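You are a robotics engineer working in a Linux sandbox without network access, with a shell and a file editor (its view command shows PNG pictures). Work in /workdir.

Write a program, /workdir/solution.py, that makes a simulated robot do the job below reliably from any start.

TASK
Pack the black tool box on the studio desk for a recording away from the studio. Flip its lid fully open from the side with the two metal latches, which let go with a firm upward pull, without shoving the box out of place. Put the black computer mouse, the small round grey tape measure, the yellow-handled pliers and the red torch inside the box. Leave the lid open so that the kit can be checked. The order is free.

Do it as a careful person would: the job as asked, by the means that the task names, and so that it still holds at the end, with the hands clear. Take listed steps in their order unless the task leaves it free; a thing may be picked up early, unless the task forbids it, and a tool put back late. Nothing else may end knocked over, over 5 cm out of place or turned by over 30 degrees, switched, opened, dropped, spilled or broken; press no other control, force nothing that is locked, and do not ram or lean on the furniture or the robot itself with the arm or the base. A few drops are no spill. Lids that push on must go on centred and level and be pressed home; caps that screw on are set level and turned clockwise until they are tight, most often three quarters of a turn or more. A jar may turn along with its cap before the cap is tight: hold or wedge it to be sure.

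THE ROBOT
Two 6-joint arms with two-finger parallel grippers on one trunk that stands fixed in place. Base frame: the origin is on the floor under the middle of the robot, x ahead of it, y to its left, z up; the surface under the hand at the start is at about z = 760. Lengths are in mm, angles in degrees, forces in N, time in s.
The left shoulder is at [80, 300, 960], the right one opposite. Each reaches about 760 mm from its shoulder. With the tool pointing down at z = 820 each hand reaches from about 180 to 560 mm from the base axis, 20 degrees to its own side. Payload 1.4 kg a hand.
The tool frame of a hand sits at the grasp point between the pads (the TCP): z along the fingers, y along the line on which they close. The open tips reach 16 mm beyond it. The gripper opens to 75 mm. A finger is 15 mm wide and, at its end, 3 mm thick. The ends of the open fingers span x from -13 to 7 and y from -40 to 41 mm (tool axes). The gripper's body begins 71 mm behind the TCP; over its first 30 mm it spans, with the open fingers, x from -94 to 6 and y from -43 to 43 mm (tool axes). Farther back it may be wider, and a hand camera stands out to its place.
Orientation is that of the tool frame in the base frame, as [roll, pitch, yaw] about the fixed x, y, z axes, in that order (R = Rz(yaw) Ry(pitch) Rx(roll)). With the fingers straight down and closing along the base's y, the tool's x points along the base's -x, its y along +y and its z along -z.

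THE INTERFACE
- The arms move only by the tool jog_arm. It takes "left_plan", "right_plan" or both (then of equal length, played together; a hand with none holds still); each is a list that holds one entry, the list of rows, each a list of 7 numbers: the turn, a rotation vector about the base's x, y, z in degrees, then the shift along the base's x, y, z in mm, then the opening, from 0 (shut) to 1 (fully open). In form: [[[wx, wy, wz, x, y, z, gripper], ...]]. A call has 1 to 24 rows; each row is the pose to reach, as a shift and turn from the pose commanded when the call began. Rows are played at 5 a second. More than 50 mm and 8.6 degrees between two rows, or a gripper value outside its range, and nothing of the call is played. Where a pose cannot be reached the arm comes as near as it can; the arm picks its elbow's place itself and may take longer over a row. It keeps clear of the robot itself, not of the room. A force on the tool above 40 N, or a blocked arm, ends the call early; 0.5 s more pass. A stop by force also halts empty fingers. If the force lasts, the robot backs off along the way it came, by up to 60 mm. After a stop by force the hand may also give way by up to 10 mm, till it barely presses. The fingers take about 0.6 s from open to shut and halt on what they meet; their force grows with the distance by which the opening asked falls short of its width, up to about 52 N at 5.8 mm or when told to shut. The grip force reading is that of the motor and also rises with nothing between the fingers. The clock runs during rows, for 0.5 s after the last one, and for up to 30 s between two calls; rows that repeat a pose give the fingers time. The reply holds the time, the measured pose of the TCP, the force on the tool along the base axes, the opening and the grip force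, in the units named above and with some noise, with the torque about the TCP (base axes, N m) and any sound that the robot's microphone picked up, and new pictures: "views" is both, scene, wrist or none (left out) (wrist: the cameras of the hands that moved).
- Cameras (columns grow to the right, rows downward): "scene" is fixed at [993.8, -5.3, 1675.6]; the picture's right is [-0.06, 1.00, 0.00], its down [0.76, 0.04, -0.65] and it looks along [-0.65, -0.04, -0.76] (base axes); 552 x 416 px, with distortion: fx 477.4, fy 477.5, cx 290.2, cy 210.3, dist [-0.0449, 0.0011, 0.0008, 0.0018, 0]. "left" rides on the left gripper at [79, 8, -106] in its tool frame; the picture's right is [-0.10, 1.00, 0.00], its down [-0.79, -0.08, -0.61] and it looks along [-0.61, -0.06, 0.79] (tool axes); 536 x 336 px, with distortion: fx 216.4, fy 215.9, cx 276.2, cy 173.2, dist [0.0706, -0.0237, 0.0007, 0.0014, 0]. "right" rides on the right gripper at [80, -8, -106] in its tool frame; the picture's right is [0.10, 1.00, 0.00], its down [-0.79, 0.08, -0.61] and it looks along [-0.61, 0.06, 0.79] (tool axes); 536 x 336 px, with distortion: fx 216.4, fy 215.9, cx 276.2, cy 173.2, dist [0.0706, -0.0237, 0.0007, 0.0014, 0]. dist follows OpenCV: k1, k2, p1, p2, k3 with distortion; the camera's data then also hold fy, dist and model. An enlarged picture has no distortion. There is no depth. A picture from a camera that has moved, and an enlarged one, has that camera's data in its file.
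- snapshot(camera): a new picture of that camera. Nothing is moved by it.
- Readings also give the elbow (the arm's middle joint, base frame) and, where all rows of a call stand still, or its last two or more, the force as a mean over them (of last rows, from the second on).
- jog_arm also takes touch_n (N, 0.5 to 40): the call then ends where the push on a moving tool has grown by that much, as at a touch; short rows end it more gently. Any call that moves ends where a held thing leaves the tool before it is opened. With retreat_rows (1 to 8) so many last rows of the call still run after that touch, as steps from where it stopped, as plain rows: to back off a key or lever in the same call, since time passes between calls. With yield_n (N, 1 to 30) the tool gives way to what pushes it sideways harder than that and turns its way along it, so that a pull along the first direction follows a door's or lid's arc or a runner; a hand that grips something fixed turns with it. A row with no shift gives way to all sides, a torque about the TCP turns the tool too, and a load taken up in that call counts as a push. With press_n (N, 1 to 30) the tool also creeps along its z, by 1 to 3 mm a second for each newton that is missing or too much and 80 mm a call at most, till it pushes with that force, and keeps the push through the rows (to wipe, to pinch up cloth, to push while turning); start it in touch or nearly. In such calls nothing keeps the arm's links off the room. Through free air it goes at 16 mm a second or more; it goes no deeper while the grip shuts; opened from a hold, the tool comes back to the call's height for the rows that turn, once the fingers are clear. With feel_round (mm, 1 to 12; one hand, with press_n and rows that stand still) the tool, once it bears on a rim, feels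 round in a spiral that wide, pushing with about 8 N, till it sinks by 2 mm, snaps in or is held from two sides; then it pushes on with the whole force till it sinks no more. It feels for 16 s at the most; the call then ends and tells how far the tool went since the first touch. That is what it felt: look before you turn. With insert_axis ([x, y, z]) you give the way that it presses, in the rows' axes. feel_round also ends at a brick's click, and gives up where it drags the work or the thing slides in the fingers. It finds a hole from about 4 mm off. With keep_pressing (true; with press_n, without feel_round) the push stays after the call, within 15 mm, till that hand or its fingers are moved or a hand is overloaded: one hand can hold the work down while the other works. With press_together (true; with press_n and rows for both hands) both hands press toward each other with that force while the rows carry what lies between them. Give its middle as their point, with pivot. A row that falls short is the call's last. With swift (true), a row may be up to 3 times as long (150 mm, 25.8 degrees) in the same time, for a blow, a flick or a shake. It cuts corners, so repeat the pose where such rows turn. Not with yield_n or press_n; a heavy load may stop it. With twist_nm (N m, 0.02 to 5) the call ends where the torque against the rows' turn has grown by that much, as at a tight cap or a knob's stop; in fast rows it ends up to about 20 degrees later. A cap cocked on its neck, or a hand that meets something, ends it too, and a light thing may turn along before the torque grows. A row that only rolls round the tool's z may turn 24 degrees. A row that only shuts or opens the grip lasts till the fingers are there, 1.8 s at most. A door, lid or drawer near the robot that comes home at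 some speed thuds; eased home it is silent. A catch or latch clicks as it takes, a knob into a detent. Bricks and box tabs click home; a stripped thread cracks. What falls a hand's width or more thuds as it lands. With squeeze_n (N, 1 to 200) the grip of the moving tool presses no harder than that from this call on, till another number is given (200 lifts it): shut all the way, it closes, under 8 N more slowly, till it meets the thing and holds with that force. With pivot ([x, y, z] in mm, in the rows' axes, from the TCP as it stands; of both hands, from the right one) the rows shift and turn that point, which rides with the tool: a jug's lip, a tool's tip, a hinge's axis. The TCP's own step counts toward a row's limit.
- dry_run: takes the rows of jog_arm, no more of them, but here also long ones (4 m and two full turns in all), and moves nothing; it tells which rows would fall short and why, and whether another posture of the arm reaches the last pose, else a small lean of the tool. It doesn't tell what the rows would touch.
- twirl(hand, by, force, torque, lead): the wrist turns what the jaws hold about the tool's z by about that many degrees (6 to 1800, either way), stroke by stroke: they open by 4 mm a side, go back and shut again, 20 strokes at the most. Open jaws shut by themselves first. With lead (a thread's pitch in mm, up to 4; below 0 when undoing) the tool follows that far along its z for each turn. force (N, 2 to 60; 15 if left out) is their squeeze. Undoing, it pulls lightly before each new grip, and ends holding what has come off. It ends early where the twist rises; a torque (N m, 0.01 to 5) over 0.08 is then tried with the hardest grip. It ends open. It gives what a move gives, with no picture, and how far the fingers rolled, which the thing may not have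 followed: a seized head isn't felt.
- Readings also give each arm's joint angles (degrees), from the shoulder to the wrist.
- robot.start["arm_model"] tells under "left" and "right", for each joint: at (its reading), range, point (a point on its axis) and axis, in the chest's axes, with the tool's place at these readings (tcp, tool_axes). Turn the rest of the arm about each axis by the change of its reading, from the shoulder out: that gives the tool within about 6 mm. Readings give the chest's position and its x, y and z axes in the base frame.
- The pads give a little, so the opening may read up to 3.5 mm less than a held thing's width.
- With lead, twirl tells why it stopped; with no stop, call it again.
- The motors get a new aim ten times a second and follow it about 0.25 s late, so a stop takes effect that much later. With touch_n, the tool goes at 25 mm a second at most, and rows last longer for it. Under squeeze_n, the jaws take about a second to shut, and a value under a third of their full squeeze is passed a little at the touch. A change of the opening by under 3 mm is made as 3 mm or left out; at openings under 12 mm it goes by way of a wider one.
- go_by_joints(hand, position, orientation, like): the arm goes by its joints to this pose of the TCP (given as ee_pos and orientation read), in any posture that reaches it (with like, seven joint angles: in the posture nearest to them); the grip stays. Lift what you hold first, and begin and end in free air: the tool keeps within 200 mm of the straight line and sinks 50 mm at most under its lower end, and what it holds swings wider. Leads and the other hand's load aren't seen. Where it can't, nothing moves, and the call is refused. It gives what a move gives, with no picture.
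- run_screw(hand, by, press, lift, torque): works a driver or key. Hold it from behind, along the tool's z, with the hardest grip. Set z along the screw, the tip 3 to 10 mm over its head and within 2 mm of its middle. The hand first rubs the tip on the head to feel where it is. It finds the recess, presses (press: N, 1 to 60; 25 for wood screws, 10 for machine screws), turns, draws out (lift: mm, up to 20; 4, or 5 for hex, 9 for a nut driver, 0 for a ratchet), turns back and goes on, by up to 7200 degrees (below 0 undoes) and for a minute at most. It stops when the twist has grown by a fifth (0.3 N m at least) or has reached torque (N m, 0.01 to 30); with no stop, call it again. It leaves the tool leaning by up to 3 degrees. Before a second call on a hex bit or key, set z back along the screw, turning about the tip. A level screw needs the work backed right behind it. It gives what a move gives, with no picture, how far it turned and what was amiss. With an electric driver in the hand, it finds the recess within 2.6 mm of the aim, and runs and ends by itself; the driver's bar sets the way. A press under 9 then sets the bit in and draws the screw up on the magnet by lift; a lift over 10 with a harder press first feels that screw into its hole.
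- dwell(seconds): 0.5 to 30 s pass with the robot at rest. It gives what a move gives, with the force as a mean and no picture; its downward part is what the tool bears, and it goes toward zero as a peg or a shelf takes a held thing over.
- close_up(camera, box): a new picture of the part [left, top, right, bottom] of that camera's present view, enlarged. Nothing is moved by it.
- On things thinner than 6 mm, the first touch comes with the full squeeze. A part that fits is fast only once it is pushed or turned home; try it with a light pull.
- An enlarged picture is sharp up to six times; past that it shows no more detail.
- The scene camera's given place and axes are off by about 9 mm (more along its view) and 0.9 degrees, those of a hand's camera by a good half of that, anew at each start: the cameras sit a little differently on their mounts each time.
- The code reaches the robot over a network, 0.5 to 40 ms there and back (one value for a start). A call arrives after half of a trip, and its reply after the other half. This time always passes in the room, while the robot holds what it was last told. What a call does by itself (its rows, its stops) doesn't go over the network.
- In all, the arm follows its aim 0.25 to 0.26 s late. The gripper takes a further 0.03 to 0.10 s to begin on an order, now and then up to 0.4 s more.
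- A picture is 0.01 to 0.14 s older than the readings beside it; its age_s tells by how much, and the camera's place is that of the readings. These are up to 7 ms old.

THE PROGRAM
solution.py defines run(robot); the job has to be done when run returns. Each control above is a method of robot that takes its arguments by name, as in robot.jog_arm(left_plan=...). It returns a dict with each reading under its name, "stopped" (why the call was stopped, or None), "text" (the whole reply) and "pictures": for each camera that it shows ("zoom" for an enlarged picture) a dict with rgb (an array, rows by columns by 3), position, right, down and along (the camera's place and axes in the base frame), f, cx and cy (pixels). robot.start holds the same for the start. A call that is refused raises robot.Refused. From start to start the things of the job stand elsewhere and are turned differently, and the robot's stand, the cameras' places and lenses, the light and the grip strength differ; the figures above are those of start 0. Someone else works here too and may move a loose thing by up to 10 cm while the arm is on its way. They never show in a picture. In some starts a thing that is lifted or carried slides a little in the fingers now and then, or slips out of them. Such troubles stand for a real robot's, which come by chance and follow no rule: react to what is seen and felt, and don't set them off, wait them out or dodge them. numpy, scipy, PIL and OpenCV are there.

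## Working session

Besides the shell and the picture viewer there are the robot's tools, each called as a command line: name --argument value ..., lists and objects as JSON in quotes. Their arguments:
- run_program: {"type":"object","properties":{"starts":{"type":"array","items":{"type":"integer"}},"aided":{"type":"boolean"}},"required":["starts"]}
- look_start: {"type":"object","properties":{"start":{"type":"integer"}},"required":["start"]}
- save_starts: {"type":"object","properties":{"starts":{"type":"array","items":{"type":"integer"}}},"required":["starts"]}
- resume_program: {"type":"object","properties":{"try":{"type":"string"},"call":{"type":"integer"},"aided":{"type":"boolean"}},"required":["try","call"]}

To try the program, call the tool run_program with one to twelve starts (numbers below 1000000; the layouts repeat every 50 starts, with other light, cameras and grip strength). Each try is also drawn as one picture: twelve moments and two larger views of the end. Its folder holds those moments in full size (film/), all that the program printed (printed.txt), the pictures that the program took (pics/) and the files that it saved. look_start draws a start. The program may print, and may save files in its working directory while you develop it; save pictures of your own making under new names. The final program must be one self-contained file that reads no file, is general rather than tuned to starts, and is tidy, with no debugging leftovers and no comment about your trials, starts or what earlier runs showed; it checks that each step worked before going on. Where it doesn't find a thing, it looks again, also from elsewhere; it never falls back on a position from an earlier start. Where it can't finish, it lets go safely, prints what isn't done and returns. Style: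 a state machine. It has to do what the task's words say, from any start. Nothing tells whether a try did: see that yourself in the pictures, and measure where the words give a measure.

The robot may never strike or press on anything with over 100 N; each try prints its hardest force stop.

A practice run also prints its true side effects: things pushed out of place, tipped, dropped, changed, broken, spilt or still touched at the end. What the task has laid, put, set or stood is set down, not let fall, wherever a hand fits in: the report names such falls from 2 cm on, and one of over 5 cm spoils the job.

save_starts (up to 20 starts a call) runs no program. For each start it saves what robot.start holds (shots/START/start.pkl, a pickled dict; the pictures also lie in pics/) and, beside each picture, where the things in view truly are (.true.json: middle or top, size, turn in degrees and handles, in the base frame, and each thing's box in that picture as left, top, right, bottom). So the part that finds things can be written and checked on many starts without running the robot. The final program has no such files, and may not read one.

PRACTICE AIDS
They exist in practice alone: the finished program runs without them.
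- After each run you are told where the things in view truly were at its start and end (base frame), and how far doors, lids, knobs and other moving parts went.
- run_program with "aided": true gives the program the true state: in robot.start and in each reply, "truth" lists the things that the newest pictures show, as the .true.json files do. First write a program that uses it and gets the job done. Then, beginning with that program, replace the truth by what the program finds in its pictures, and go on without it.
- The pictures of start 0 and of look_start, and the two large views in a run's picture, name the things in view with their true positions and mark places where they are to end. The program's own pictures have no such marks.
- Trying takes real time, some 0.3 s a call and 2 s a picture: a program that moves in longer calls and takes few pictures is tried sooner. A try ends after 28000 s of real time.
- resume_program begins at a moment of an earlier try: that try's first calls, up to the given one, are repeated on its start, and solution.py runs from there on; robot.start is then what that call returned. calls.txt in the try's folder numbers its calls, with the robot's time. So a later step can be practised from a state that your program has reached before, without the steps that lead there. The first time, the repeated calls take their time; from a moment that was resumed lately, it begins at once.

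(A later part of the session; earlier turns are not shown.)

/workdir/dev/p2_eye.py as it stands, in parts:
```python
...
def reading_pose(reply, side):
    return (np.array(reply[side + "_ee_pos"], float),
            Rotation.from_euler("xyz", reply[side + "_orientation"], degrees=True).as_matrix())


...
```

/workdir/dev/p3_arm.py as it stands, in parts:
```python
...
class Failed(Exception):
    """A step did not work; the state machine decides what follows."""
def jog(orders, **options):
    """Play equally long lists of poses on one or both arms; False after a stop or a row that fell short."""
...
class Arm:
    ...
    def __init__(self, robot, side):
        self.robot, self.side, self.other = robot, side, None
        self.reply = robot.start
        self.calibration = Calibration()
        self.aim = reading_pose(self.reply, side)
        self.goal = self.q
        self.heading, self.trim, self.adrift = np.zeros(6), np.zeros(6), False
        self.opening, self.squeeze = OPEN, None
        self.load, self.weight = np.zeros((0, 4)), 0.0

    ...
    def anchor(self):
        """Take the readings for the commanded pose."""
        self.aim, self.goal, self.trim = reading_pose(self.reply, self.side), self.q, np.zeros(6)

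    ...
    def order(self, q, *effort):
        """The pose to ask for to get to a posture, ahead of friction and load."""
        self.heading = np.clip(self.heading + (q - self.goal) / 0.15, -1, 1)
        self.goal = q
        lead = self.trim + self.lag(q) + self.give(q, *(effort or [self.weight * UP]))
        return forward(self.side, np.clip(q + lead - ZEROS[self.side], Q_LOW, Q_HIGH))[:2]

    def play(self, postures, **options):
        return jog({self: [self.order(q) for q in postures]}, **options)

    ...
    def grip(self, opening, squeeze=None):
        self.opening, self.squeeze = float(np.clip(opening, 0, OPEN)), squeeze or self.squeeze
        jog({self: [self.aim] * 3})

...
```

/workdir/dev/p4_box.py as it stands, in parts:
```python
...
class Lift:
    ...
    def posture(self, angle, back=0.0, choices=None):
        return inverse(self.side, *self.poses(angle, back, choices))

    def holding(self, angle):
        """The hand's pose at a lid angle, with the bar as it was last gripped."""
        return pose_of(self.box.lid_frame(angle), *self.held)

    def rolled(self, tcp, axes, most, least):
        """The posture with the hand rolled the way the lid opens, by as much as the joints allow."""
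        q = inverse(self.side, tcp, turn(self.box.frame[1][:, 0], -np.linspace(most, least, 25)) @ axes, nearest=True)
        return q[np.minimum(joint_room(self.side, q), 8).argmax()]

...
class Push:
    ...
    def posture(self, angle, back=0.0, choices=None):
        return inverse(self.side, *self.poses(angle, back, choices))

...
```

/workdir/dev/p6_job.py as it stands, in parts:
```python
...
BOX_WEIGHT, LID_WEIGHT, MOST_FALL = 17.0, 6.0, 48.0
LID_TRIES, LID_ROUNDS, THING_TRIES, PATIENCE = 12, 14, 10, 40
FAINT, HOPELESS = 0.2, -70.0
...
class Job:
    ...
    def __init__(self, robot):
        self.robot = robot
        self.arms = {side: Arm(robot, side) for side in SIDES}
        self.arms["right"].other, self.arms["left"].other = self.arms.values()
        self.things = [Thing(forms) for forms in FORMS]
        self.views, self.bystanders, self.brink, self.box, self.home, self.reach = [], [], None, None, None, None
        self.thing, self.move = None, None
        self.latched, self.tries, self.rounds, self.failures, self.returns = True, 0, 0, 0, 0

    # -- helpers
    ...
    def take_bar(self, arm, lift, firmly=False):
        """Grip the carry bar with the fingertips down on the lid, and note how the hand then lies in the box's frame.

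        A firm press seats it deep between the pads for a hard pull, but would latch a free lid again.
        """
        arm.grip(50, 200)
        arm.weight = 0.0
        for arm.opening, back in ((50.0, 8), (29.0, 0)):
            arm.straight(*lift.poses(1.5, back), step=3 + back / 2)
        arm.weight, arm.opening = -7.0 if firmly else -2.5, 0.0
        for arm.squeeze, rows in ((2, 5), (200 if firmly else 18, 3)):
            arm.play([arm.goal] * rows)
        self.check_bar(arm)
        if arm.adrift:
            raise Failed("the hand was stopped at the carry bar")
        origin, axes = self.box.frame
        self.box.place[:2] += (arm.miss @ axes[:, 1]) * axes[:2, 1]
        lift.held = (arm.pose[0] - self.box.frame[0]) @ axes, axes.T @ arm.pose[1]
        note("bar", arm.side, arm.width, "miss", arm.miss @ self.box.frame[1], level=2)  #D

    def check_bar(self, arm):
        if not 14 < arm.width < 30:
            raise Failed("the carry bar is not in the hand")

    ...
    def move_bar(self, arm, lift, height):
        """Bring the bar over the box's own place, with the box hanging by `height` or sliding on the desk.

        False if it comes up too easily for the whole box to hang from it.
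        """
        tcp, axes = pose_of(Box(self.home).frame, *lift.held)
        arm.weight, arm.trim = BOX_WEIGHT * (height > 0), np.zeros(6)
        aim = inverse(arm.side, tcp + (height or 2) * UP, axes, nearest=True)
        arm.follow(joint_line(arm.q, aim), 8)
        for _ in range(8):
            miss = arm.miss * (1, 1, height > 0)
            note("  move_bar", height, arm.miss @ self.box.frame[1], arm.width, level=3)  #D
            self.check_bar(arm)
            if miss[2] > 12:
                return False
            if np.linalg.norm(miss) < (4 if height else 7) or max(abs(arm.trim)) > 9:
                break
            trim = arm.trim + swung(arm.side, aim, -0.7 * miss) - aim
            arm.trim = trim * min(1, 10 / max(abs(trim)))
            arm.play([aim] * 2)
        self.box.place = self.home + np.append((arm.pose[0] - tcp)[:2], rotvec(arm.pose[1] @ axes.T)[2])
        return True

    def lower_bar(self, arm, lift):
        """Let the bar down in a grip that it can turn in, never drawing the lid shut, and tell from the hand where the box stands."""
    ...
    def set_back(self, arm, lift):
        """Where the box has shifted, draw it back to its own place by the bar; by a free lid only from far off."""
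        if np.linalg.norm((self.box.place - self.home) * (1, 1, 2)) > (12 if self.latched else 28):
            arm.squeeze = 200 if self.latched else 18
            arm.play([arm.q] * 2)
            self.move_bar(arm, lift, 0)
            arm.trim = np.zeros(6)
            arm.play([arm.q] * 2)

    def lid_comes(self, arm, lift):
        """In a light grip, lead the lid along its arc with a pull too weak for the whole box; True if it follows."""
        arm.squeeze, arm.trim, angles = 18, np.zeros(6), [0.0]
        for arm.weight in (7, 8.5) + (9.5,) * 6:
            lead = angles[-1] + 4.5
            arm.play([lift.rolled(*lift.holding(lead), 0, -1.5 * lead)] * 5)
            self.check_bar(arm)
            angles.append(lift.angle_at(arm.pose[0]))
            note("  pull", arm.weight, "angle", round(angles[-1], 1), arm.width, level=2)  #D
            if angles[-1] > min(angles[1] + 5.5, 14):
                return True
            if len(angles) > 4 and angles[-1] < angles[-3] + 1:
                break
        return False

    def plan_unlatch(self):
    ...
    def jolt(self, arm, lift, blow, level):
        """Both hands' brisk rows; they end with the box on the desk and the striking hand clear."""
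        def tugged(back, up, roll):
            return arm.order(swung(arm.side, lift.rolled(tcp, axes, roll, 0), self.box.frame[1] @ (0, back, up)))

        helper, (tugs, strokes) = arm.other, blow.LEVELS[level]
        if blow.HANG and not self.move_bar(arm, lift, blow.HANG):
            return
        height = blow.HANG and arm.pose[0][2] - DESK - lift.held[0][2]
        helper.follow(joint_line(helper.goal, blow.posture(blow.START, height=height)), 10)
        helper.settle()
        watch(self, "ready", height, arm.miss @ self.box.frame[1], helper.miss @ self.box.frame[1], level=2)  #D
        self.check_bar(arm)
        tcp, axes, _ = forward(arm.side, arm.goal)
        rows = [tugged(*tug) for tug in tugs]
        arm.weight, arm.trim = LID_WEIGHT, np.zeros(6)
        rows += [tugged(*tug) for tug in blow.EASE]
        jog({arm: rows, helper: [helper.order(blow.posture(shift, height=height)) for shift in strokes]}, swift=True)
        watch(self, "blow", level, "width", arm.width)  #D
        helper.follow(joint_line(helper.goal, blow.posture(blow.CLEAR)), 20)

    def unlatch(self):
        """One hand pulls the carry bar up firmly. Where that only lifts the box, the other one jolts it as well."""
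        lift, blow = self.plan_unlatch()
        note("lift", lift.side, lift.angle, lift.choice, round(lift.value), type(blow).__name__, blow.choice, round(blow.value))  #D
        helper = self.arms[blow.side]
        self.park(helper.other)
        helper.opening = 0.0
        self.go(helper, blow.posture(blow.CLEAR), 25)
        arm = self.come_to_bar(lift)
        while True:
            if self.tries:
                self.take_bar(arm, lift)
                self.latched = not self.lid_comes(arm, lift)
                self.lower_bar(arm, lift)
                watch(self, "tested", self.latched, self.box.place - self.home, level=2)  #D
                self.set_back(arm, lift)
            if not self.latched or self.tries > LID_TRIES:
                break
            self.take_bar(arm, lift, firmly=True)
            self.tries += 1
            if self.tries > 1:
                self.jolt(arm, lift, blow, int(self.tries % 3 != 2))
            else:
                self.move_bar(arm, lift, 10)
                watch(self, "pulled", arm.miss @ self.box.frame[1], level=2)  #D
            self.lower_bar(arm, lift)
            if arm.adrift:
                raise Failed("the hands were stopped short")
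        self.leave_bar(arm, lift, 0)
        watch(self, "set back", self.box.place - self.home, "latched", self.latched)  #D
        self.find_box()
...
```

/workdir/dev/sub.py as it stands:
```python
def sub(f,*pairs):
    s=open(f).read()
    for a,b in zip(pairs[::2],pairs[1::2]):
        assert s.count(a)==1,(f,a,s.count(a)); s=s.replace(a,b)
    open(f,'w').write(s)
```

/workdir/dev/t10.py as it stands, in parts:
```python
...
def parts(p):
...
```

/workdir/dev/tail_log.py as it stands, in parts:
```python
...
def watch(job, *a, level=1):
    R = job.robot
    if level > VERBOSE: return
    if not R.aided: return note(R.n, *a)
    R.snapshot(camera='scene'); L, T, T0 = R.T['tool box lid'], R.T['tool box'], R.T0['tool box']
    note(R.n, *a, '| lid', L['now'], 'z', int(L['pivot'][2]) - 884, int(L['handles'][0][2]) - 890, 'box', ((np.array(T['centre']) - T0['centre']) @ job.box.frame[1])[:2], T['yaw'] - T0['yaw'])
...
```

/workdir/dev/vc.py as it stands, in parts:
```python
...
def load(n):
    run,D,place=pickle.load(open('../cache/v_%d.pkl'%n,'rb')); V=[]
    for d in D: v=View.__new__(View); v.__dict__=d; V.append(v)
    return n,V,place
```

```bash
cd /workdir/dev; cat tail_log.py; cat build.sh final.sh; cat p0_head.py; cat state.py | cut -c1-300; cat /workdir/runs/069_start71/printed.txt | cut -c1-220 | head -230
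```

```text
# ---- dev only
import pickle, time, traceback, io, base64, zlib
np.set_printoptions(precision=1, suppress=True, linewidth=220)
VERBOSE = globals().get('VERBOSE', 1); DEV_PATIENCE = globals().get("DEV_PATIENCE", 4)
class Logged:
    def __init__(s, r): s.r = r; s.start = r.start; s.Refused = r.Refused; s.log = []; s.T = {t['name']: t for t in r.start.get('truth', [])}; s.n = 0; s.watch = False; s.marks = []; s.ck = []; s.aided = 'truth' in r.start; s.T0 = dict(s.T)
    def __getattr__(s, name):
        def f(**kw):
            if s.watch and name == 'jog_arm': kw = dict(kw, views='scene')
            r = getattr(s.r, name)(**kw); s.n += 1
            s.log.append((name, kw, {k: ({c: p for c, p in v.items() if c != 'scene'} if k == 'pictures' else v) for k, v in dict(r).items()}))
            s.T.update({t['name']: t for t in r.get('truth', [])})
            if r.get('stopped'): print('  call', s.n, 'STOP', r['stopped'].split(' (the readings')[0].split('; the comm')[0][11:])
            for l in r.get('text', '').split('\n'):
                if 'sound' in l or 'hear' in l or 'leant' in l: print('  call', s.n, l)
                if 'out of reach' in l: print('  call', s.n, l[:5], 'SHORT', l[l.index('(row'):][:90])
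            return r
        return f
    def save(s): pickle.dump((dict(s.start), s.log), open('log.pkl', 'wb')); pickle.dump(s.ck, open('ckpt.pkl', 'wb'))
def note(*a, level=1):
    if level <= VERBOSE: print(*[round(float(x), 2) if isinstance(x, (float, np.floating)) or isinstance(x, np.ndarray) and x.ndim == 0 else x for x in a])
def watch(job, *a, level=1):
    R = job.robot
    if level > VERBOSE: return
    if not R.aided: return note(R.n, *a)
    R.snapshot(camera='scene'); L, T, T0 = R.T['tool box lid'], R.T['tool box'], R.T0['tool box']
    note(R.n, *a, '| lid', L['now'], 'z', int(L['pivot'][2]) - 884, int(L['handles'][0][2]) - 890, 'box', ((np.array(T['centre']) - T0['centre']) @ job.box.frame[1])[:2], T['yaw'] - T0['yaw'])
TRUE = {'mouse': ('computer mouse', 90), 'tape measure': ('tape measure', 0), 'torch': ('torch', 0), 'pliers': ('pliers', 0)}
def truth(job, thing, place=None):
    R = job.robot
    if not R.aided: return ''
    name, turn = TRUE[thing.kind.name]; R.T.pop(name, None)
    for cam in ('scene', job.move.side if job.move else 'right'):
        if name not in R.T: R.snapshot(camera=cam)
    if name not in R.T: return 'unseen'
    T = R.T[name]; p = np.array([*T['centre'][:2], T['yaw'] + turn])
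    return 'true z %s tilt %s %s' % (np.array(T['foot_top_z']) - 760, T['tilt'], '' if place is None else wrap(p - place))
def offset(job, thing):
    name, turn = TRUE[thing.kind.name]; T = job.robot.T.get(name)
    return wrap(np.array([*T['centre'][:2], T['yaw'] + turn]) - thing.place) if T else ''
def _named(name): return globals()[name]
class _P(pickle.Pickler):
    def persistent_id(s, o):
        if isinstance(o, Logged): return 'robot'
        if isinstance(o, Kind): return 'kind:' + o.name + '#%d' % [family(f).index(o) for f in FORMS if o in family(f)][0]
        if isinstance(o, View): return 'view'
        if o is DESK_TOP: return 'class:DESK_TOP'
        if isinstance(o, dict) and 'left_ee_pos' in o: return 'reply'
        if isinstance(o, type) and globals().get(o.__name__) is o and o.__module__ == Job.__module__: return 'class:' + o.__name__
def checkpoint(job, state):
    if job.robot.log and job.robot.log[-1][0] != 'jog_arm': job.robot.dwell(seconds=0.5)
    f = io.BytesIO(); _P(f, 2).dump((job, state, job.robot.T0)); job.robot.ck.append((job.robot.n, state, f.getvalue(), (job.robot.log[-1][2] if job.robot.log else job.robot.start)['t'])); job.robot.save()
    if state == globals().get('END'): raise SystemExit
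    note('==', job.robot.n, state, 't', round(job.arms['left'].reply.get('t', 0)), level=2 if state in ('choose', 'put', 'check', 'pick') else 1)
def resumed(job, state):
    R = job.robot
    if 'STATES' not in globals() or R.start['t'] == 0: return job, state
    _, STATE, CALL = min(STATES, key=lambda s: abs(np.array(s[0]) - [R.start['t'], *R.start['left_ee_pos'], *R.start['right_ee_pos']]).sum())
    R.base = CALL
    class U(pickle.Unpickler):
        def persistent_load(s, p): return R if p == 'robot' else R.start if p == 'reply' else None if p == 'view' else globals()[p[6:]] if p.startswith('class:') else kind_of(p)
    old, state, R.T0 = U(io.BytesIO(zlib.decompress(base64.b85decode(STATE)))).load(); R.n = CALL; R.T = {**R.T0, **R.T}
    for side, arm in old.arms.items(): arm.__dict__ = {**job.arms[side].__dict__, **arm.__dict__}; ZEROS[side] = arm.calibration.values[:6]
    for a in old.things: a.__dict__ = {**job.things[0].__dict__, 'seen': True, **a.__dict__, 'forms': [t for t in job.things if t.kind.name == a.kind.name][0].forms}
    old.things.sort(key=lambda t: [k.name for k in KINDS].index(t.kind.name))
    for k, v in globals().get('FIX', {}).get(CALL, {}).items(): [t for t in old.things if t.kind.name == k][0].place = np.array(v, float)
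    old.__dict__ = {**job.__dict__, **old.__dict__}; old.views = []
    old.__dict__.update(globals().get('SET', {}))
    if old.brink is None: old.brink = Solid((globals().get('BRINK', 225) - 500, 0, DESK), (500, 2000, 500))
    if old.home is None: old.home = old.box.place.copy()
    return old, globals().get('BEGIN', 'choose' if state == 'done' else state)
def family(f):
    f = list(f)
    for k in f: f += [k.spare[0]] if k.spare else []
    return f
def kind_of(p): return [family(f) for f in FORMS if f[0].name == p[5:].split('#')[0]][0][int((p + '#0').split('#')[1])]
_run = run
def run(robot):
    robot = Logged(robot)
    try: _run(robot)
    except SystemExit: pass
    except Exception: traceback.print_exc()
    finally: robot.save()
#!/bin/sh
# usage: build.sh [dev tails...]
cd /workdir/dev; cat p1_kin.py p2_eye.py p2b_cal.py p2c_find.py p3_arm.py p4_box.py $(ls p5_*.py 2>/dev/null) p6_job.py "$@" > ../solution.py
#!/bin/sh
cd /workdir/dev; cat p0_head.py p1_kin.py p2_eye.py p2b_cal.py p2c_find.py p3_arm.py p4_box.py p5_things.py p6_job.py | grep -v '#D$' > ../solution.py
python3 -m py_compile ../solution.py && grep -n 'note(\|watch(\|truth\|#D' ../solution.py; wc -l ../solution.py
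"""Open the tool box and pack the mouse, the tape measure, the pliers and the torch into it.

The hand cameras calibrate the arms and find everything by its edges. `Job` is the state machine:
survey, find_latches, unlatch, open_lid, then pick, put and check for each thing, and finish. `choose`
selects the next step, `find` looks for a thing that is not where it was, and `recover` follows a failure.
Lengths are in mm, angles in degrees and forces in N, all in the robot's base frame.
"""

VERBOSE=1; DEV_PATIENCE=12
== 0 survey t 0
matches 862 box [628.9  43.2  88.2] 0.61
brink 226.6 -2.8 chest 161.0 0.4
pliers [ 263.1 -378.4  479.1] 0.72 [ 5.9  1.4 -0.1]
torch [289.8 -64.3  25.1] 0.79 [ 1.2 -2.7 -1.1]
mouse [ 509.  -295.   328.5] 0.63 [ 0.  -6.   2.5]
tape measure [293.5  41.9 105. ] 0.63 [   2.5   -2.9 -179. ]
== 48 find_latches t 85
fittings [628.9  43.2  88.2] 0.4 0.05 0.18 0.0
== 56 unlatch t 117
lift left 18 [ -0.7 -12.  -28.7 -16.    2.1] 16 Knock [   0.8    8.     7.9 -111.9] 9
  call 89 STOP row 3 (right hand): the force on the tool passed its limit at 40 N
90 blow 0 width 20.8 | lid 1.4 z 1 6 box [17.5 22.4] 1.0
  call 91 heard: click
unlatch: the hands were stopped short
== 94 recover t 232
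  adrift left [-7.  -8.  -8.4]
  adrift right [ 0.4 -1.1  3.1]
box fit [0.6 4.5 0.9] 1.01 0.43 0
== 107 unlatch t 251
lift left 18 [ -0.6 -11.  -23.1 -13.8   0.9] 17 Knock [   2.7    8.5    7.5 -102.6] 9
  call 140 STOP row 4 (left hand): the held thing left the tool
  call 140 heard: click
141 blow 1 width 0.0 | lid -0.0 z 1 1 box [ 18.9 -31.5] 2.0
unlatch: the carry bar is not in the hand
== 142 recover t 317
  adrift left [ 0.1 -1.2 -3.9]
  adrift right [-0.3 -0.8 -2.2]
box fit [41.1 10.6  1.5] 1.68 0.43 0
box fit [42.7 10.1  2.3] 0.54 0.51 0
== 163 unlatch t 364
lift left 18 [ -0.2  -9.1 -35.4 -17.8  -0.2] 15 Knock [  -0.6    9.4    9.2 -119.5] 9
  call 193 STOP row 3 (left hand): the held thing left the tool
194 blow 1 width 0.0 | lid -0.0 z 1 1 box [ 11.5 -38.2] 2.0
unlatch: the carry bar is not in the hand
== 195 recover t 425
  adrift left [-2.   3.8 -8.3]
  adrift right [ 9.  -9.5  8.9]
box fit [31.8  6.9 -0.7] 0.85 0.43 0
== 208 unlatch t 445
lift left 18 [ -0.8 -11.4 -36.3 -18.5   0.4] 15 Knock [  -1.3   10.     9.2 -118.8] 9
  call 229 STOP row 5 (left hand): the held thing left the tool
unlatch: the carry bar is not in the hand
== 229 recover t 492
  adrift left [ 0.9 -0.2  2. ]
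  adrift right [-1.1  2.1 -3.1]
box fit [ 3.  -2.7 -0.1] 1.37 0.38 0
== 242 unlatch t 512
lift left 18 [ -0.2 -14.3 -35.5 -18.8   1.2] 15 Knock [  -0.1    9.9    9.5 -119.3] 9
  call 273 STOP row 4 (left hand): the held thing left the tool
274 blow 0 width 0.0 | lid 2.1 z 1 8 box [ 34.9 -24.2] 4.0
unlatch: the carry bar is not in the hand
== 275 recover t 575
  adrift left [-0.3  0.5 10.8]
  adrift right [ 0.1 -2.9 -2.9]
box fit [19.6 31.5  1.2] 3.48 0.48 0
box fit [20.  29.7  1.3] 3.62 0.53 0
== 292 unlatch t 604
lift left 18 [ -0.1 -14.2 -30.8 -14.5   0.9] 16 Knock [   0.5    9.8    9.4 -119.3] 9
318 set back [6.4 1.7 2.1] latched False | lid 2.1 z 1 8 box [  8. -11.] 2.0
box fit [6.7 5.8 0.2] 3.18 0.41 0.12
== 325 open_lid t 676
lift left 103 [  0.5  26.4 -32.1  13.    0.6] 11 None
  call 336 heard: click
open_lid: the lid does not come up
== 344 recover t 715
box fit [-3.8  0.   0.1] 0.34 0.45 0
== 352 unlatch t 726
lift left 18 [ -0.8 -12.3 -29.2 -16.8   1.1] 16 Knock [   0.1    7.7    7.9 -119.3] 9
  call 385 STOP row 3 (right hand): the force on the tool passed its limit at 40 N
  call 385 heard: click
386 blow 1 width 0.0 | lid -0.0 z 1 1 box [17.4 26.4] 0.0
unlatch: the carry bar is not in the hand
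== 387 recover t 797
  adrift left [-4.  -2.3 -8.8]
  adrift right [-0.1  2.9  7.1]
box fit [-28.3  22.6  -0.1] 1.33 0.39 0
box fit [-28.1  20.6   0.4] 0.81 0.48 0
== 404 unlatch t 826
lift left 18 [ -0.7 -11.7 -22.4 -12.9   0.4] 17 Knock [   1.     9.     7.5 -102.7] 9
441 blow 1 width 22.0 | lid 24.1 z 1 87 box [ 22.3 -46.4] 3.0
unlatch: the carry bar is not in the hand
== 451 recover t 917
box fit [14.2  6.8  2.4] 3.45 0.41 0
== 462 unlatch t 934
lift left 18 [ -0.5 -14.2 -32.7 -17.1   0.1] 15 Knock [  -0.7    9.3    9.2 -119.6] 9
  call 470 heard: click
  call 491 STOP row 3 (right hand): the force on the tool passed its limit at 40 N
492 blow 0 width 0.0 | lid 1.9 z 1 8 box [28.   6.1] 3.0
unlatch: the carry bar is not in the hand
== 493 recover t 992
  anchor left [ -6.6   1.6 -17. ] [ 1.2  3.1 -0.5]
  adrift left [-0.9 -0.9  3.7]
  adrift right [3.1 1.5 6.4]
box fit [-9.1 29.4  1.3] 3.66 0.38 0
== 507 unlatch t 1017
lift left 18 [ -0.1 -12.2 -24.9 -14.7   1.1] 17 Knock [   1.7    8.5    7.5 -112.7] 9
  call 529 heard: click
535 set back [2.5 3.4 2. ] latched False | lid -0.0 z 1 1 box [ 7. -2.] 1.0
box fit [ 0.8  3.6 -1.1] 1.33 0.41 0.1
== 542 open_lid t 1091
lift left 103 [ -0.3 -18.6 -27.3  14.4  -0.1] 13 None
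open_lid: the lid does not come up
== 560 recover t 1128
box fit [-3.  -1.3 -0. ] 0.58 0.42 0
== 570 unlatch t 1147
lift left 18 [ -0.6 -13.2 -26.8 -16.2  -0.1] 16 Knock [  -0.2    7.9    7.4 -109.1] 9
  call 585 STOP row 5 (left hand): the arm was blocked
unlatch: the hand was stopped at the carry bar
== 597 recover t 1212
  adrift left [ 1.2 -0.8  2.5]
  adrift right [ 0.1  0.2 -2.2]
box fit [ 1.3 -0.2 -0.5] 0.4 0.4 0
== 610 unlatch t 1232
lift left 18 [ -0.7  -8.5 -29.4 -17.5   0.6] 16 Knock [   0.7    8.5    8.5 -114.5] 9
  call 634 STOP row 4 (left hand): the held thing left the tool
  call 634 heard: click
635 blow 1 width 0.0 | lid -0.0 z 1 1 box [ 44.6 -17.6] -1.0
unlatch: the carry bar is not in the hand
== 636 recover t 1284
  adrift left [ 1.6  1.2 -1.6]
  adrift right [-0.7 -0.4 -0.2]
box fit [24.1 35.2 -1.2] 1.29 0.43 0
box fit [23.6 35.3 -1. ] 1.81 0.55 0
== 654 finish t 1314
box fit [-0.3  0.2 -0.4] 1.2 0.45 0
== 662 done t 1339
Not done: the pliers is not in the box; the torch is not in the box; the mouse is not in the box; the tape measure is not in the box; the lid is not open.
```

```bash
cd /workdir; cat > dev/t140.py <<'EOF'
import pickle,glob,collections,re
seen=collections.Counter()
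for f in sorted(glob.glob('/workdir/runs/06[0-9]_start*/log.pkl')):
    try: st,log=pickle.load(open(f,'rb'))
    except Exception as e: continue
    for i,(n,kw,r) in enumerate(log):
        t=r.get('text','')
        if 'out of reach' in t or 'heard' in t:
            for l in t.split('\n'):
                if 'out of reach' in l or 'heard' in l:
                    print(f.split('/')[-2],i+1,[k for k in kw if 'plan' in k],len(list(kw.values())[0][0]) if n=='jog_arm' else n,l[:330])
EOF
OMP_NUM_THREADS=1 python3 dev/t140.py | cut -c1-420 | tail -50
```

```text
061_start16 29 ['right_plan'] 9 right hand out of reach, approached as far as the arm can: row 9 (row 9: the arm would meet the robot's body; short by 8.0 mm and 5.0 degrees)
062_start16 185 ['left_plan', 'right_plan'] 4 left hand out of reach, approached as far as the arm can: row 2 (row 2: the arm would meet the other arm; short by 6.0 mm and 0.0 degrees)
065_start70 146 ['left_plan'] 22 heard: click
065_start70 200 ['left_plan'] 3 heard: click
065_start70 220 ['left_plan', 'right_plan'] 4 heard: click
065_start75 126 ['left_plan'] 3 heard: click
066_start94 73 ['left_plan'] 3 left hand out of reach, approached as far as the arm can: row 1 (row 1: the arm can't take that pose from this posture; short by 0.0 mm and 4.0 degrees)
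066_start94 78 ['left_plan'] 5 left hand out of reach, approached as far as the arm can: row 1 (row 1: joint 4 at its end (1 is at the shoulder); short by 20.0 mm and 3.0 degrees)
066_start94 82 ['left_plan'] 2 left hand out of reach, approached as far as the arm can: row 1 (row 1: joint 4 at its end (1 is at the shoulder); short by 7.0 mm and 2.0 degrees)
066_start94 141 ['left_plan'] 5 heard: click
067_start44 75 ['left_plan'] 3 left hand out of reach, approached as far as the arm can: row 1 (row 1: the arm can't take that pose from this posture; short by 0.0 mm and 4.0 degrees)
067_start44 206 ['right_plan'] 3 right hand out of reach, approached as far as the arm can: row 1 (row 1: the arm can't take that pose from this posture; short by 0.0 mm and 7.0 degrees)
067_start44 207 ['right_plan'] 9 right hand out of reach, approached as far as the arm can: row 1 (row 1: the arm can't take that pose from this posture; short by 3.0 mm and 3.0 degrees)
067_start44 208 ['right_plan'] 24 right hand out of reach, approached as far as the arm can: row 1 (row 1: the arm can't take that pose from this posture; short by 7.0 mm and 4.0 degrees)
067_start57 344 ['right_plan'] 24 heard: thud, thud
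069_start44 80 ['left_plan'] 3 left hand out of reach, approached as far as the arm can: row 1 (row 1: the arm can't take that pose from this posture; short by 0.0 mm and 4.0 degrees)
069_start44 89 ['left_plan'] 2 left hand out of reach, approached as far as the arm can: row 1 (row 1: joint 4 at its end (1 is at the shoulder); short by 21.0 mm and 6.0 degrees)
069_start44 92 ['left_plan'] 3 left hand out of reach, approached as far as the arm can: row 1 (row 1: the arm can't take that pose from this posture; short by 0.0 mm and 6.0 degrees)
069_start44 93 ['left_plan'] 13 left hand out of reach, approached as far as the arm can: row 1 (row 1: joint 4 at its end (1 is at the shoulder); short by 17.0 mm and 2.0 degrees)
069_start44 94 ['left_plan'] 24 left hand out of reach, approached as far as the arm can: row 1 (row 1: joint 4 at its end (1 is at the shoulder); short by 6.0 mm and 1.0 degrees)
069_start71 91 ['right_plan'] 5 heard: click
069_start71 140 ['left_plan', 'right_plan'] 4 heard: click
069_start71 336 ['left_plan'] 5 heard: click
069_start71 385 ['left_plan', 'right_plan'] 4 heard: click
069_start71 470 ['left_plan'] 5 heard: click
069_start71 529 ['left_plan'] 2 heard: click
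069_start71 634 ['left_plan', 'right_plan'] 4 heard: click
```

```bash
cd /workdir/dev; cp p6_job.py p6_old7.bak; cp p3_arm.py p3_old7.bak
python3 - <<'EOF'
import pickle
st,log=pickle.load(open('/workdir/runs/069_start71/log.pkl','rb'))
print(log[90][2].keys()); print(log[90][2]['text'][-600:])
EOF
cat > e201.py <<'EOF'
from sub import sub
sub('p3_arm.py',
'''        short = [int(row) for row in re.findall(r"out of reach.*?row (\\d+)", reply["text"])]
        for arm in (arms[0], arms[0].other):
            arm.reply = reply
            if reply["stopped"]:
                arm.anchor()
                arm.adrift = True
            elif arm in parts:
                arm.aim, arm.goal = parts[arm][min(short, default=0) - 1], arm.q if short else arm.goal
''',
'''        short = re.findall(r"(\\w+) hand out of reach.*?row (\\d+).*?short by ([\\d.]+)", reply["text"])
        gaps, last_row = {side: float(mm) for side, _, mm in short}, min((int(row) for _, row, _ in short), default=0)
        for arm in (arms[0], arms[0].other):
            arm.reply, arm.clicks = reply, arm.clicks + ("heard: click" in reply["text"])
            if reply["stopped"] or gaps.get(arm.side):
                arm.anchor()
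                arm.adrift = True
            elif arm in parts:
                tcp, axes = parts[arm][last_row - 1]
                arm.aim = tcp, reading_pose(reply, arm.side)[1] if arm.side in gaps else axes
                arm.goal = arm.q if short else arm.goal
''',
'''        self.reply = robot.start
''','''        self.reply, self.clicks = robot.start, 0
''')
EOF
PYTHONPATH=. python3 e201.py; grep -n "heard" /workdir/runs/06*/printed.txt | grep -v "heard: click$" | head
```

```text
dict_keys(['stopped', 'text', 't', 'left_ee_pos', 'left_orientation', 'left_force', 'left_torque', 'left_gripper_width', 'left_grasp_force', 'left_joint angles', 'left_elbow', 'right_ee_pos', 'right_orientation', 'right_force', 'right_torque', 'right_gripper_width', 'right_grasp_force', 'right_joint angles', 'right_elbow', "right joints allow a turn about the tool's z of", 'chest position', 'chest axes', 'heard', 'stops so far', 'truth', 'pictures'])
t_joint angles: [21.0, 41.1, 0.0, 62.6, 42.4, 91.2, 106.3]
left_elbow: [240.8, 231.0, 1158.8]
right_ee_pos: [427.7, 39.9, 889.3]
right_orientation: [-102.8, -26.9, -73.7]
right_force: [2.0, 1.8, -2.8]
right_torque: [0.06, -0.04, 0.08]
right_gripper_width: 0.0
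right_grasp_force: 0.2
right_joint angles: [60.5, 45.4, 0.0, 119.7, -57.7, 138.7, -104.3]
right_elbow: [162.0, -119.0, 1146.1]
right joints allow a turn about the tool's z of: [220.0, -10.0]
chest position: [-0.1, -0.1, 960.0]
chest axes: [[1.0, 0.0, 0.0], [0.0, 1.0, 0.0], [0.0, 0.0, 1.0]]
heard: click
stops so far: 1, the hardest at 40 N
/workdir/runs/067_start57/printed.txt:65:  call 344 heard: thud, thud
```

```bash
cd /workdir/dev
python3 - <<'EOF'
import pickle
st,log=pickle.load(open('/workdir/runs/069_start71/log.pkl','rb'))
print(repr(log[90][2]['heard']), repr(log[91][2].get('heard')), [r.get('stops so far') for n,k,r in log][-1])
EOF
cat > e202.py <<'EOF'
from sub import sub
sub('p3_arm.py', '''("heard: click" in reply["text"])''', '''("click" in reply.get("heard", ""))''')
sub('p6_job.py',
'LID_TRIES, LID_ROUNDS, THING_TRIES, PATIENCE = 12, 14, 10, 40',
'LID_TRIES, LID_ROUNDS, THING_TRIES, PATIENCE = 18, 26, 10, 45',
'''        self.latched, self.tries, self.rounds, self.failures, self.returns = True, 0, 0, 0, 0
''',
'''        self.latched, self.light_press = True, 1.5
        self.tries, self.rounds, self.failures, self.returns = 0, 0, 0, 0
''',
'''        A firm press seats it deep between the pads for a hard pull, but would latch a free lid again.
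        """
        arm.grip(50, 200)
        arm.weight = 0.0
''',
'''        A firm press seats it deep between the pads for a hard pull, but would latch a free lid again.
        Where even the light press does that, it is made lighter.
        """
        arm.grip(50, 200)
        arm.weight, clicks = 0.0, arm.clicks
''',
'''-7.0 if firmly else -2.5, 0.0''', '''-7.0 if firmly else -self.light_press, 0.0''',
'''        self.check_bar(arm)
        if arm.adrift:
            raise Failed("the hand was stopped at the carry bar")
''',
'''        if arm.clicks > clicks and not firmly:
            self.light_press = max(self.light_press - 0.8, -0.5)
        self.check_bar(arm)
''',
'''        arm.weight, arm.trim = BOX_WEIGHT * (height > 0), np.zeros(6)
''',
'''        arm.weight, arm.trim = BOX_WEIGHT if height else LID_WEIGHT - 1, np.zeros(6)
''',
'''            self.move_bar(arm, lift, 0)
            arm.trim = np.zeros(6)
            arm.play([arm.q] * 2)
''',
'''            self.move_bar(arm, lift, 0)
            self.lower_bar(arm, lift)
''',
'''            arm.play([lift.rolled(*lift.holding(lead), 0, -1.5 * lead)] * 5)
            self.check_bar(arm)
''',
'''            arm.play([lift.rolled(*lift.holding(lead), 0, -1.5 * lead)] * 5)
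            if arm.width < 14:
                self.light_press = min(self.light_press + 0.6, 2.7)
            self.check_bar(arm)
''',
'''        jog({arm: rows, helper: [helper.order(blow.posture(shift, height=height)) for shift in strokes]}, swift=True)
''',
'''        if not jog({arm: rows, helper: [helper.order(blow.posture(shift, height=height)) for shift in strokes]}, swift=True):
            arm.play([arm.q])
''',
'''        """One hand pulls the carry bar up firmly. Where that only lifts the box, the other one jolts it as well."""
        lift, blow = self.plan_unlatch()
''',
'''        """One hand pulls the carry bar up firmly. Where that only lifts the box, the other one jolts it as well.

        A click tells that the latches had let go and have caught again; that try needs no harder one after it.
        """
        (lift, blow), planned = self.plan_unlatch(), self.box.place[:2].copy()
''',
'''            if not self.latched or self.tries > LID_TRIES:
                break
            self.take_bar(arm, lift, firmly=True)
            self.tries += 1
            if self.tries > 1:
                self.jolt(arm, lift, blow, int(self.tries % 3 != 2))
''',
'''            if not self.latched or self.tries > LID_TRIES or np.linalg.norm(self.box.place[:2] - planned) > 25:
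                break
            self.take_bar(arm, lift, firmly=True)
            in_vain, self.tries = self.tries - arm.clicks, self.tries + 1
            if in_vain > 0:
                self.jolt(arm, lift, blow, int(in_vain % 3 != 1))
''')
EOF
PYTHONPATH=. python3 e202.py; cat dry.py | head -60; cat x_dry.py x_dry2.py
```

```text
'click' None 4, the hardest at 40 N
# usage: dry.py RUN CALL : play solution.py against a kinematic stand-in from that moment
import sys,runpy,pickle,os
sys.path.insert(0,'/workdir/dev')
from fake import Fake
run,call=sys.argv[1],int(sys.argv[2])
st,log=pickle.load(open('/workdir/runs/'+run+'/log.pkl','rb'))
f=Fake(int(run.split('start')[1])%50); T=f.start['truth']
f.start=dict([r for n,k,r in log[:call] if 'left_ee_pos' in r][-1],truth=T,stopped=None); f.s=dict(f.start)
g=runpy.run_path('/workdir/solution.py'); os.chdir('/tmp'); g['run'](f)

_lc=Job.lid_comes; _n=[0]
def _l(s,a,l):
    _lc(s,a,l); _n[0]+=1; return _n[0]>4
Job.lid_comes=_l
Job.find_box=lambda s: (_ for _ in ()).throw(SystemExit)
Job.check_bar=lambda s,a: None

Job.lid_comes=lambda s,a,l: True
Job.find_box=lambda s: (_ for _ in ()).throw(SystemExit)
Job.check_bar=lambda s,a: None
```

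```bash
cd /workdir/dev; export OMP_NUM_THREADS=1 OPENBLAS_NUM_THREADS=1
cat > e203.py <<'EOF'
from sub import sub
sub('p6_job.py',
'''                self.latched = not self.lid_comes(arm, lift)
                self.lower_bar(arm, lift)
                watch(self, "tested", self.latched, self.box.place - self.home, level=2)  #D
                self.set_back(arm, lift)
''',
'''                self.latched, clicks = not self.lid_comes(arm, lift), arm.clicks
                self.lower_bar(arm, lift)
                watch(self, "tested", self.latched, self.box.place - self.home, level=2)  #D
                self.set_back(arm, lift)
                self.latched = self.latched or arm.clicks > clicks
''')
EOF
PYTHONPATH=. python3 e203.py
python3 mkck.py 069_start71 | head -8; python3 mkck.py 069_start71:2; echo "VERBOSE=2; DEV_PATIENCE=12" >> state.py; ./build.sh state.py tail_log.py x_dry.py; timeout 500 python3 dry.py 069_start71 56 2>&1 | cut -c1-150 | grep -v pull | head -50
```

```text
069_start71 [(0, 0, 'survey'), (1, 48, 'find_latches'), (2, 51, 'choose'), (3, 52, 'choose'), (4, 53, 'choose'), (5, 54, 'choose'), (6, 55, 'choose'), (7, 56, 'unlatch'), (8, 94, 'recover'), (9, 106, 'choose'), (10, 107, 'unlatch'), (11, 142, 'recover'), (12, 162, 'choose'), (13, 163, 'unlatch'), (14, 195, 'recover'), (15, 207, 'choose'), (16, 208, 'unlatch'), (17, 229, 'recover'), (18, 241, 'choose'), (19, 242, 'unlatch'), (20, 275, 'recover'), (21, 291, 'choose'), (22, 292, 'unlatch'), (23, 324, 'choose'), (24, 325, 'open_lid'), (25, 344, 'recover'), (26, 351, 'choose'), (27, 352, 'unlatch'), (28, 387, 'recover'), (29, 403, 'choose'), (30, 404, 'unlatch'), (31, 451, 'recover'), (32, 461, 'choose'), (33, 462, 'unlatch'), (34, 493, 'recover'), (35, 506, 'choose'), (36, 507, 'unlatch'), (37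, 541, 'choose'), (38, 542, 'open_lid'), (39, 560, 'recover'), (40, 569, 'choose'), (41, 570, 'unlatch'), (42, 597, 'recover'), (43, 609, 'choose'), (44, 610, 'unlatch'), (45, 636, 'recover'), (46, 653, 'choose'), (47, 654, 'finish'), (48, 662, 'done')]
resume 069_start71 call 51 choose [118.4, 418.5, 153.6, 992.3, 289.0, -432.7, 1084.0]
== 51 choose t 162
pliers Staging right [   0.5    3.9    0.1   -1.5   90.   277.4 -379.3  -83.1] -38.78 loss 8.0 fall 0.0
== 51 choose t 162
torch Packing right [  -0.5    3.9   -3.    -1.7   83.1 -111.    11.8   67.2   80.9   48.    -8.9] -30.45 loss 5.77 fall 45.55
== 51 choose t 162
mouse Packing right [  -0.5    5.2  -10.7   16.    76.5 -109.7  -22.6   72.3   73.7   50.7  -12. ] -15.98 loss 2.58 fall 34.96
== 51 choose t 162
tape measure Packing right [  -0.5   31.2   -3.4    0.4   73.2 -111.3   -7.3   83.6   72.5   52.    -7.1] -2.56 loss 0.0 fall 34.25
== 51 choose t 162
== 51 unlatch t 162
lift left 18 [ -0.7 -12.9 -28.5 -15.6   1.7] 16 Knock [   0.2    9.     7.4 -110.7] 9
bar left 0.0 miss [ 10.8  18.2 -53.8]
bar left 0.0 miss [  3.3   2.8 -14. ]
79 tested True [-6.1 -2.3  0. ] | lid -0.0 z 0 0 box [0. 0.] 0.0
bar left 0.0 miss [ 12.   19.1 -51.6]
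90 ready 0.0 [ 12.   19.1 -51.6] [-1.6  2.  -1.4] | lid -0.0 z 0 0 box [0. 0.] 0.0
92 blow 0 width 0.0 | lid -0.0 z 0 0 box [0. 0.] 0.0
bar left 0.0 miss [  4.2   4.5 -17.9]
107 tested True [-14.1  -1.8   0. ] | lid -0.0 z 0 0 box [0. 0.] 0.0
bar left 0.0 miss [ 12.   20.  -53.7]
124 ready 0.0 [ 12.   20.  -53.7] [ 0.5 -1.5 -4.2] | lid -0.0 z 0 0 box [0. 0.] 0.0
126 blow 1 width 0.0 | lid -0.0 z 0 0 box [0. 0.] 0.0
bar left 0.0 miss [  5.    6.  -22.6]
141 tested True [-1.5 -0.9 -0.3] | lid -0.0 z 0 0 box [0. 0.] 0.0
bar left 0.0 miss [ 11.8  18.8 -51.9]
152 ready 0.0 [ 11.8  18.8 -51.9] [-0.5  1.5  4.2] | lid -0.0 z 0 0 box [0. 0.] 0.0
154 blow 1 width 0.0 | lid -0.0 z 0 0 box [0. 0.] 0.0
bar left 0.0 miss [  5.1   6.1 -22.2]
169 tested True [-11.2  -0.5  -0.3] | lid -0.0 z 0 0 box [0. 0.] 0.0
bar left 0.0 miss [ 12.   19.1 -51. ]
180 ready 0.0 [ 12.   19.1 -51. ] [-0.6  1.5  4.3] | lid -0.0 z 0 0 box [0. 0.] 0.0
182 blow 0 width 0.0 | lid -0.0 z 0 0 box [0. 0.] 0.0
bar left 0.0 miss [  5.2   6.2 -21.7]
197 tested False [-20.8  -0.   -0.3] | lid -0.0 z 0 0 box [0. 0.] 0.0
200 set back [-20.8  -0.   -0.3] latched False | lid -0.0 z 0 0 box [0. 0.] 0.0
```

```bash
cd /workdir/dev; echo "VERBOSE=1; DEV_PATIENCE=20" > state.py; ./build.sh state.py tail_log.py
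```

```text
(no output)
```

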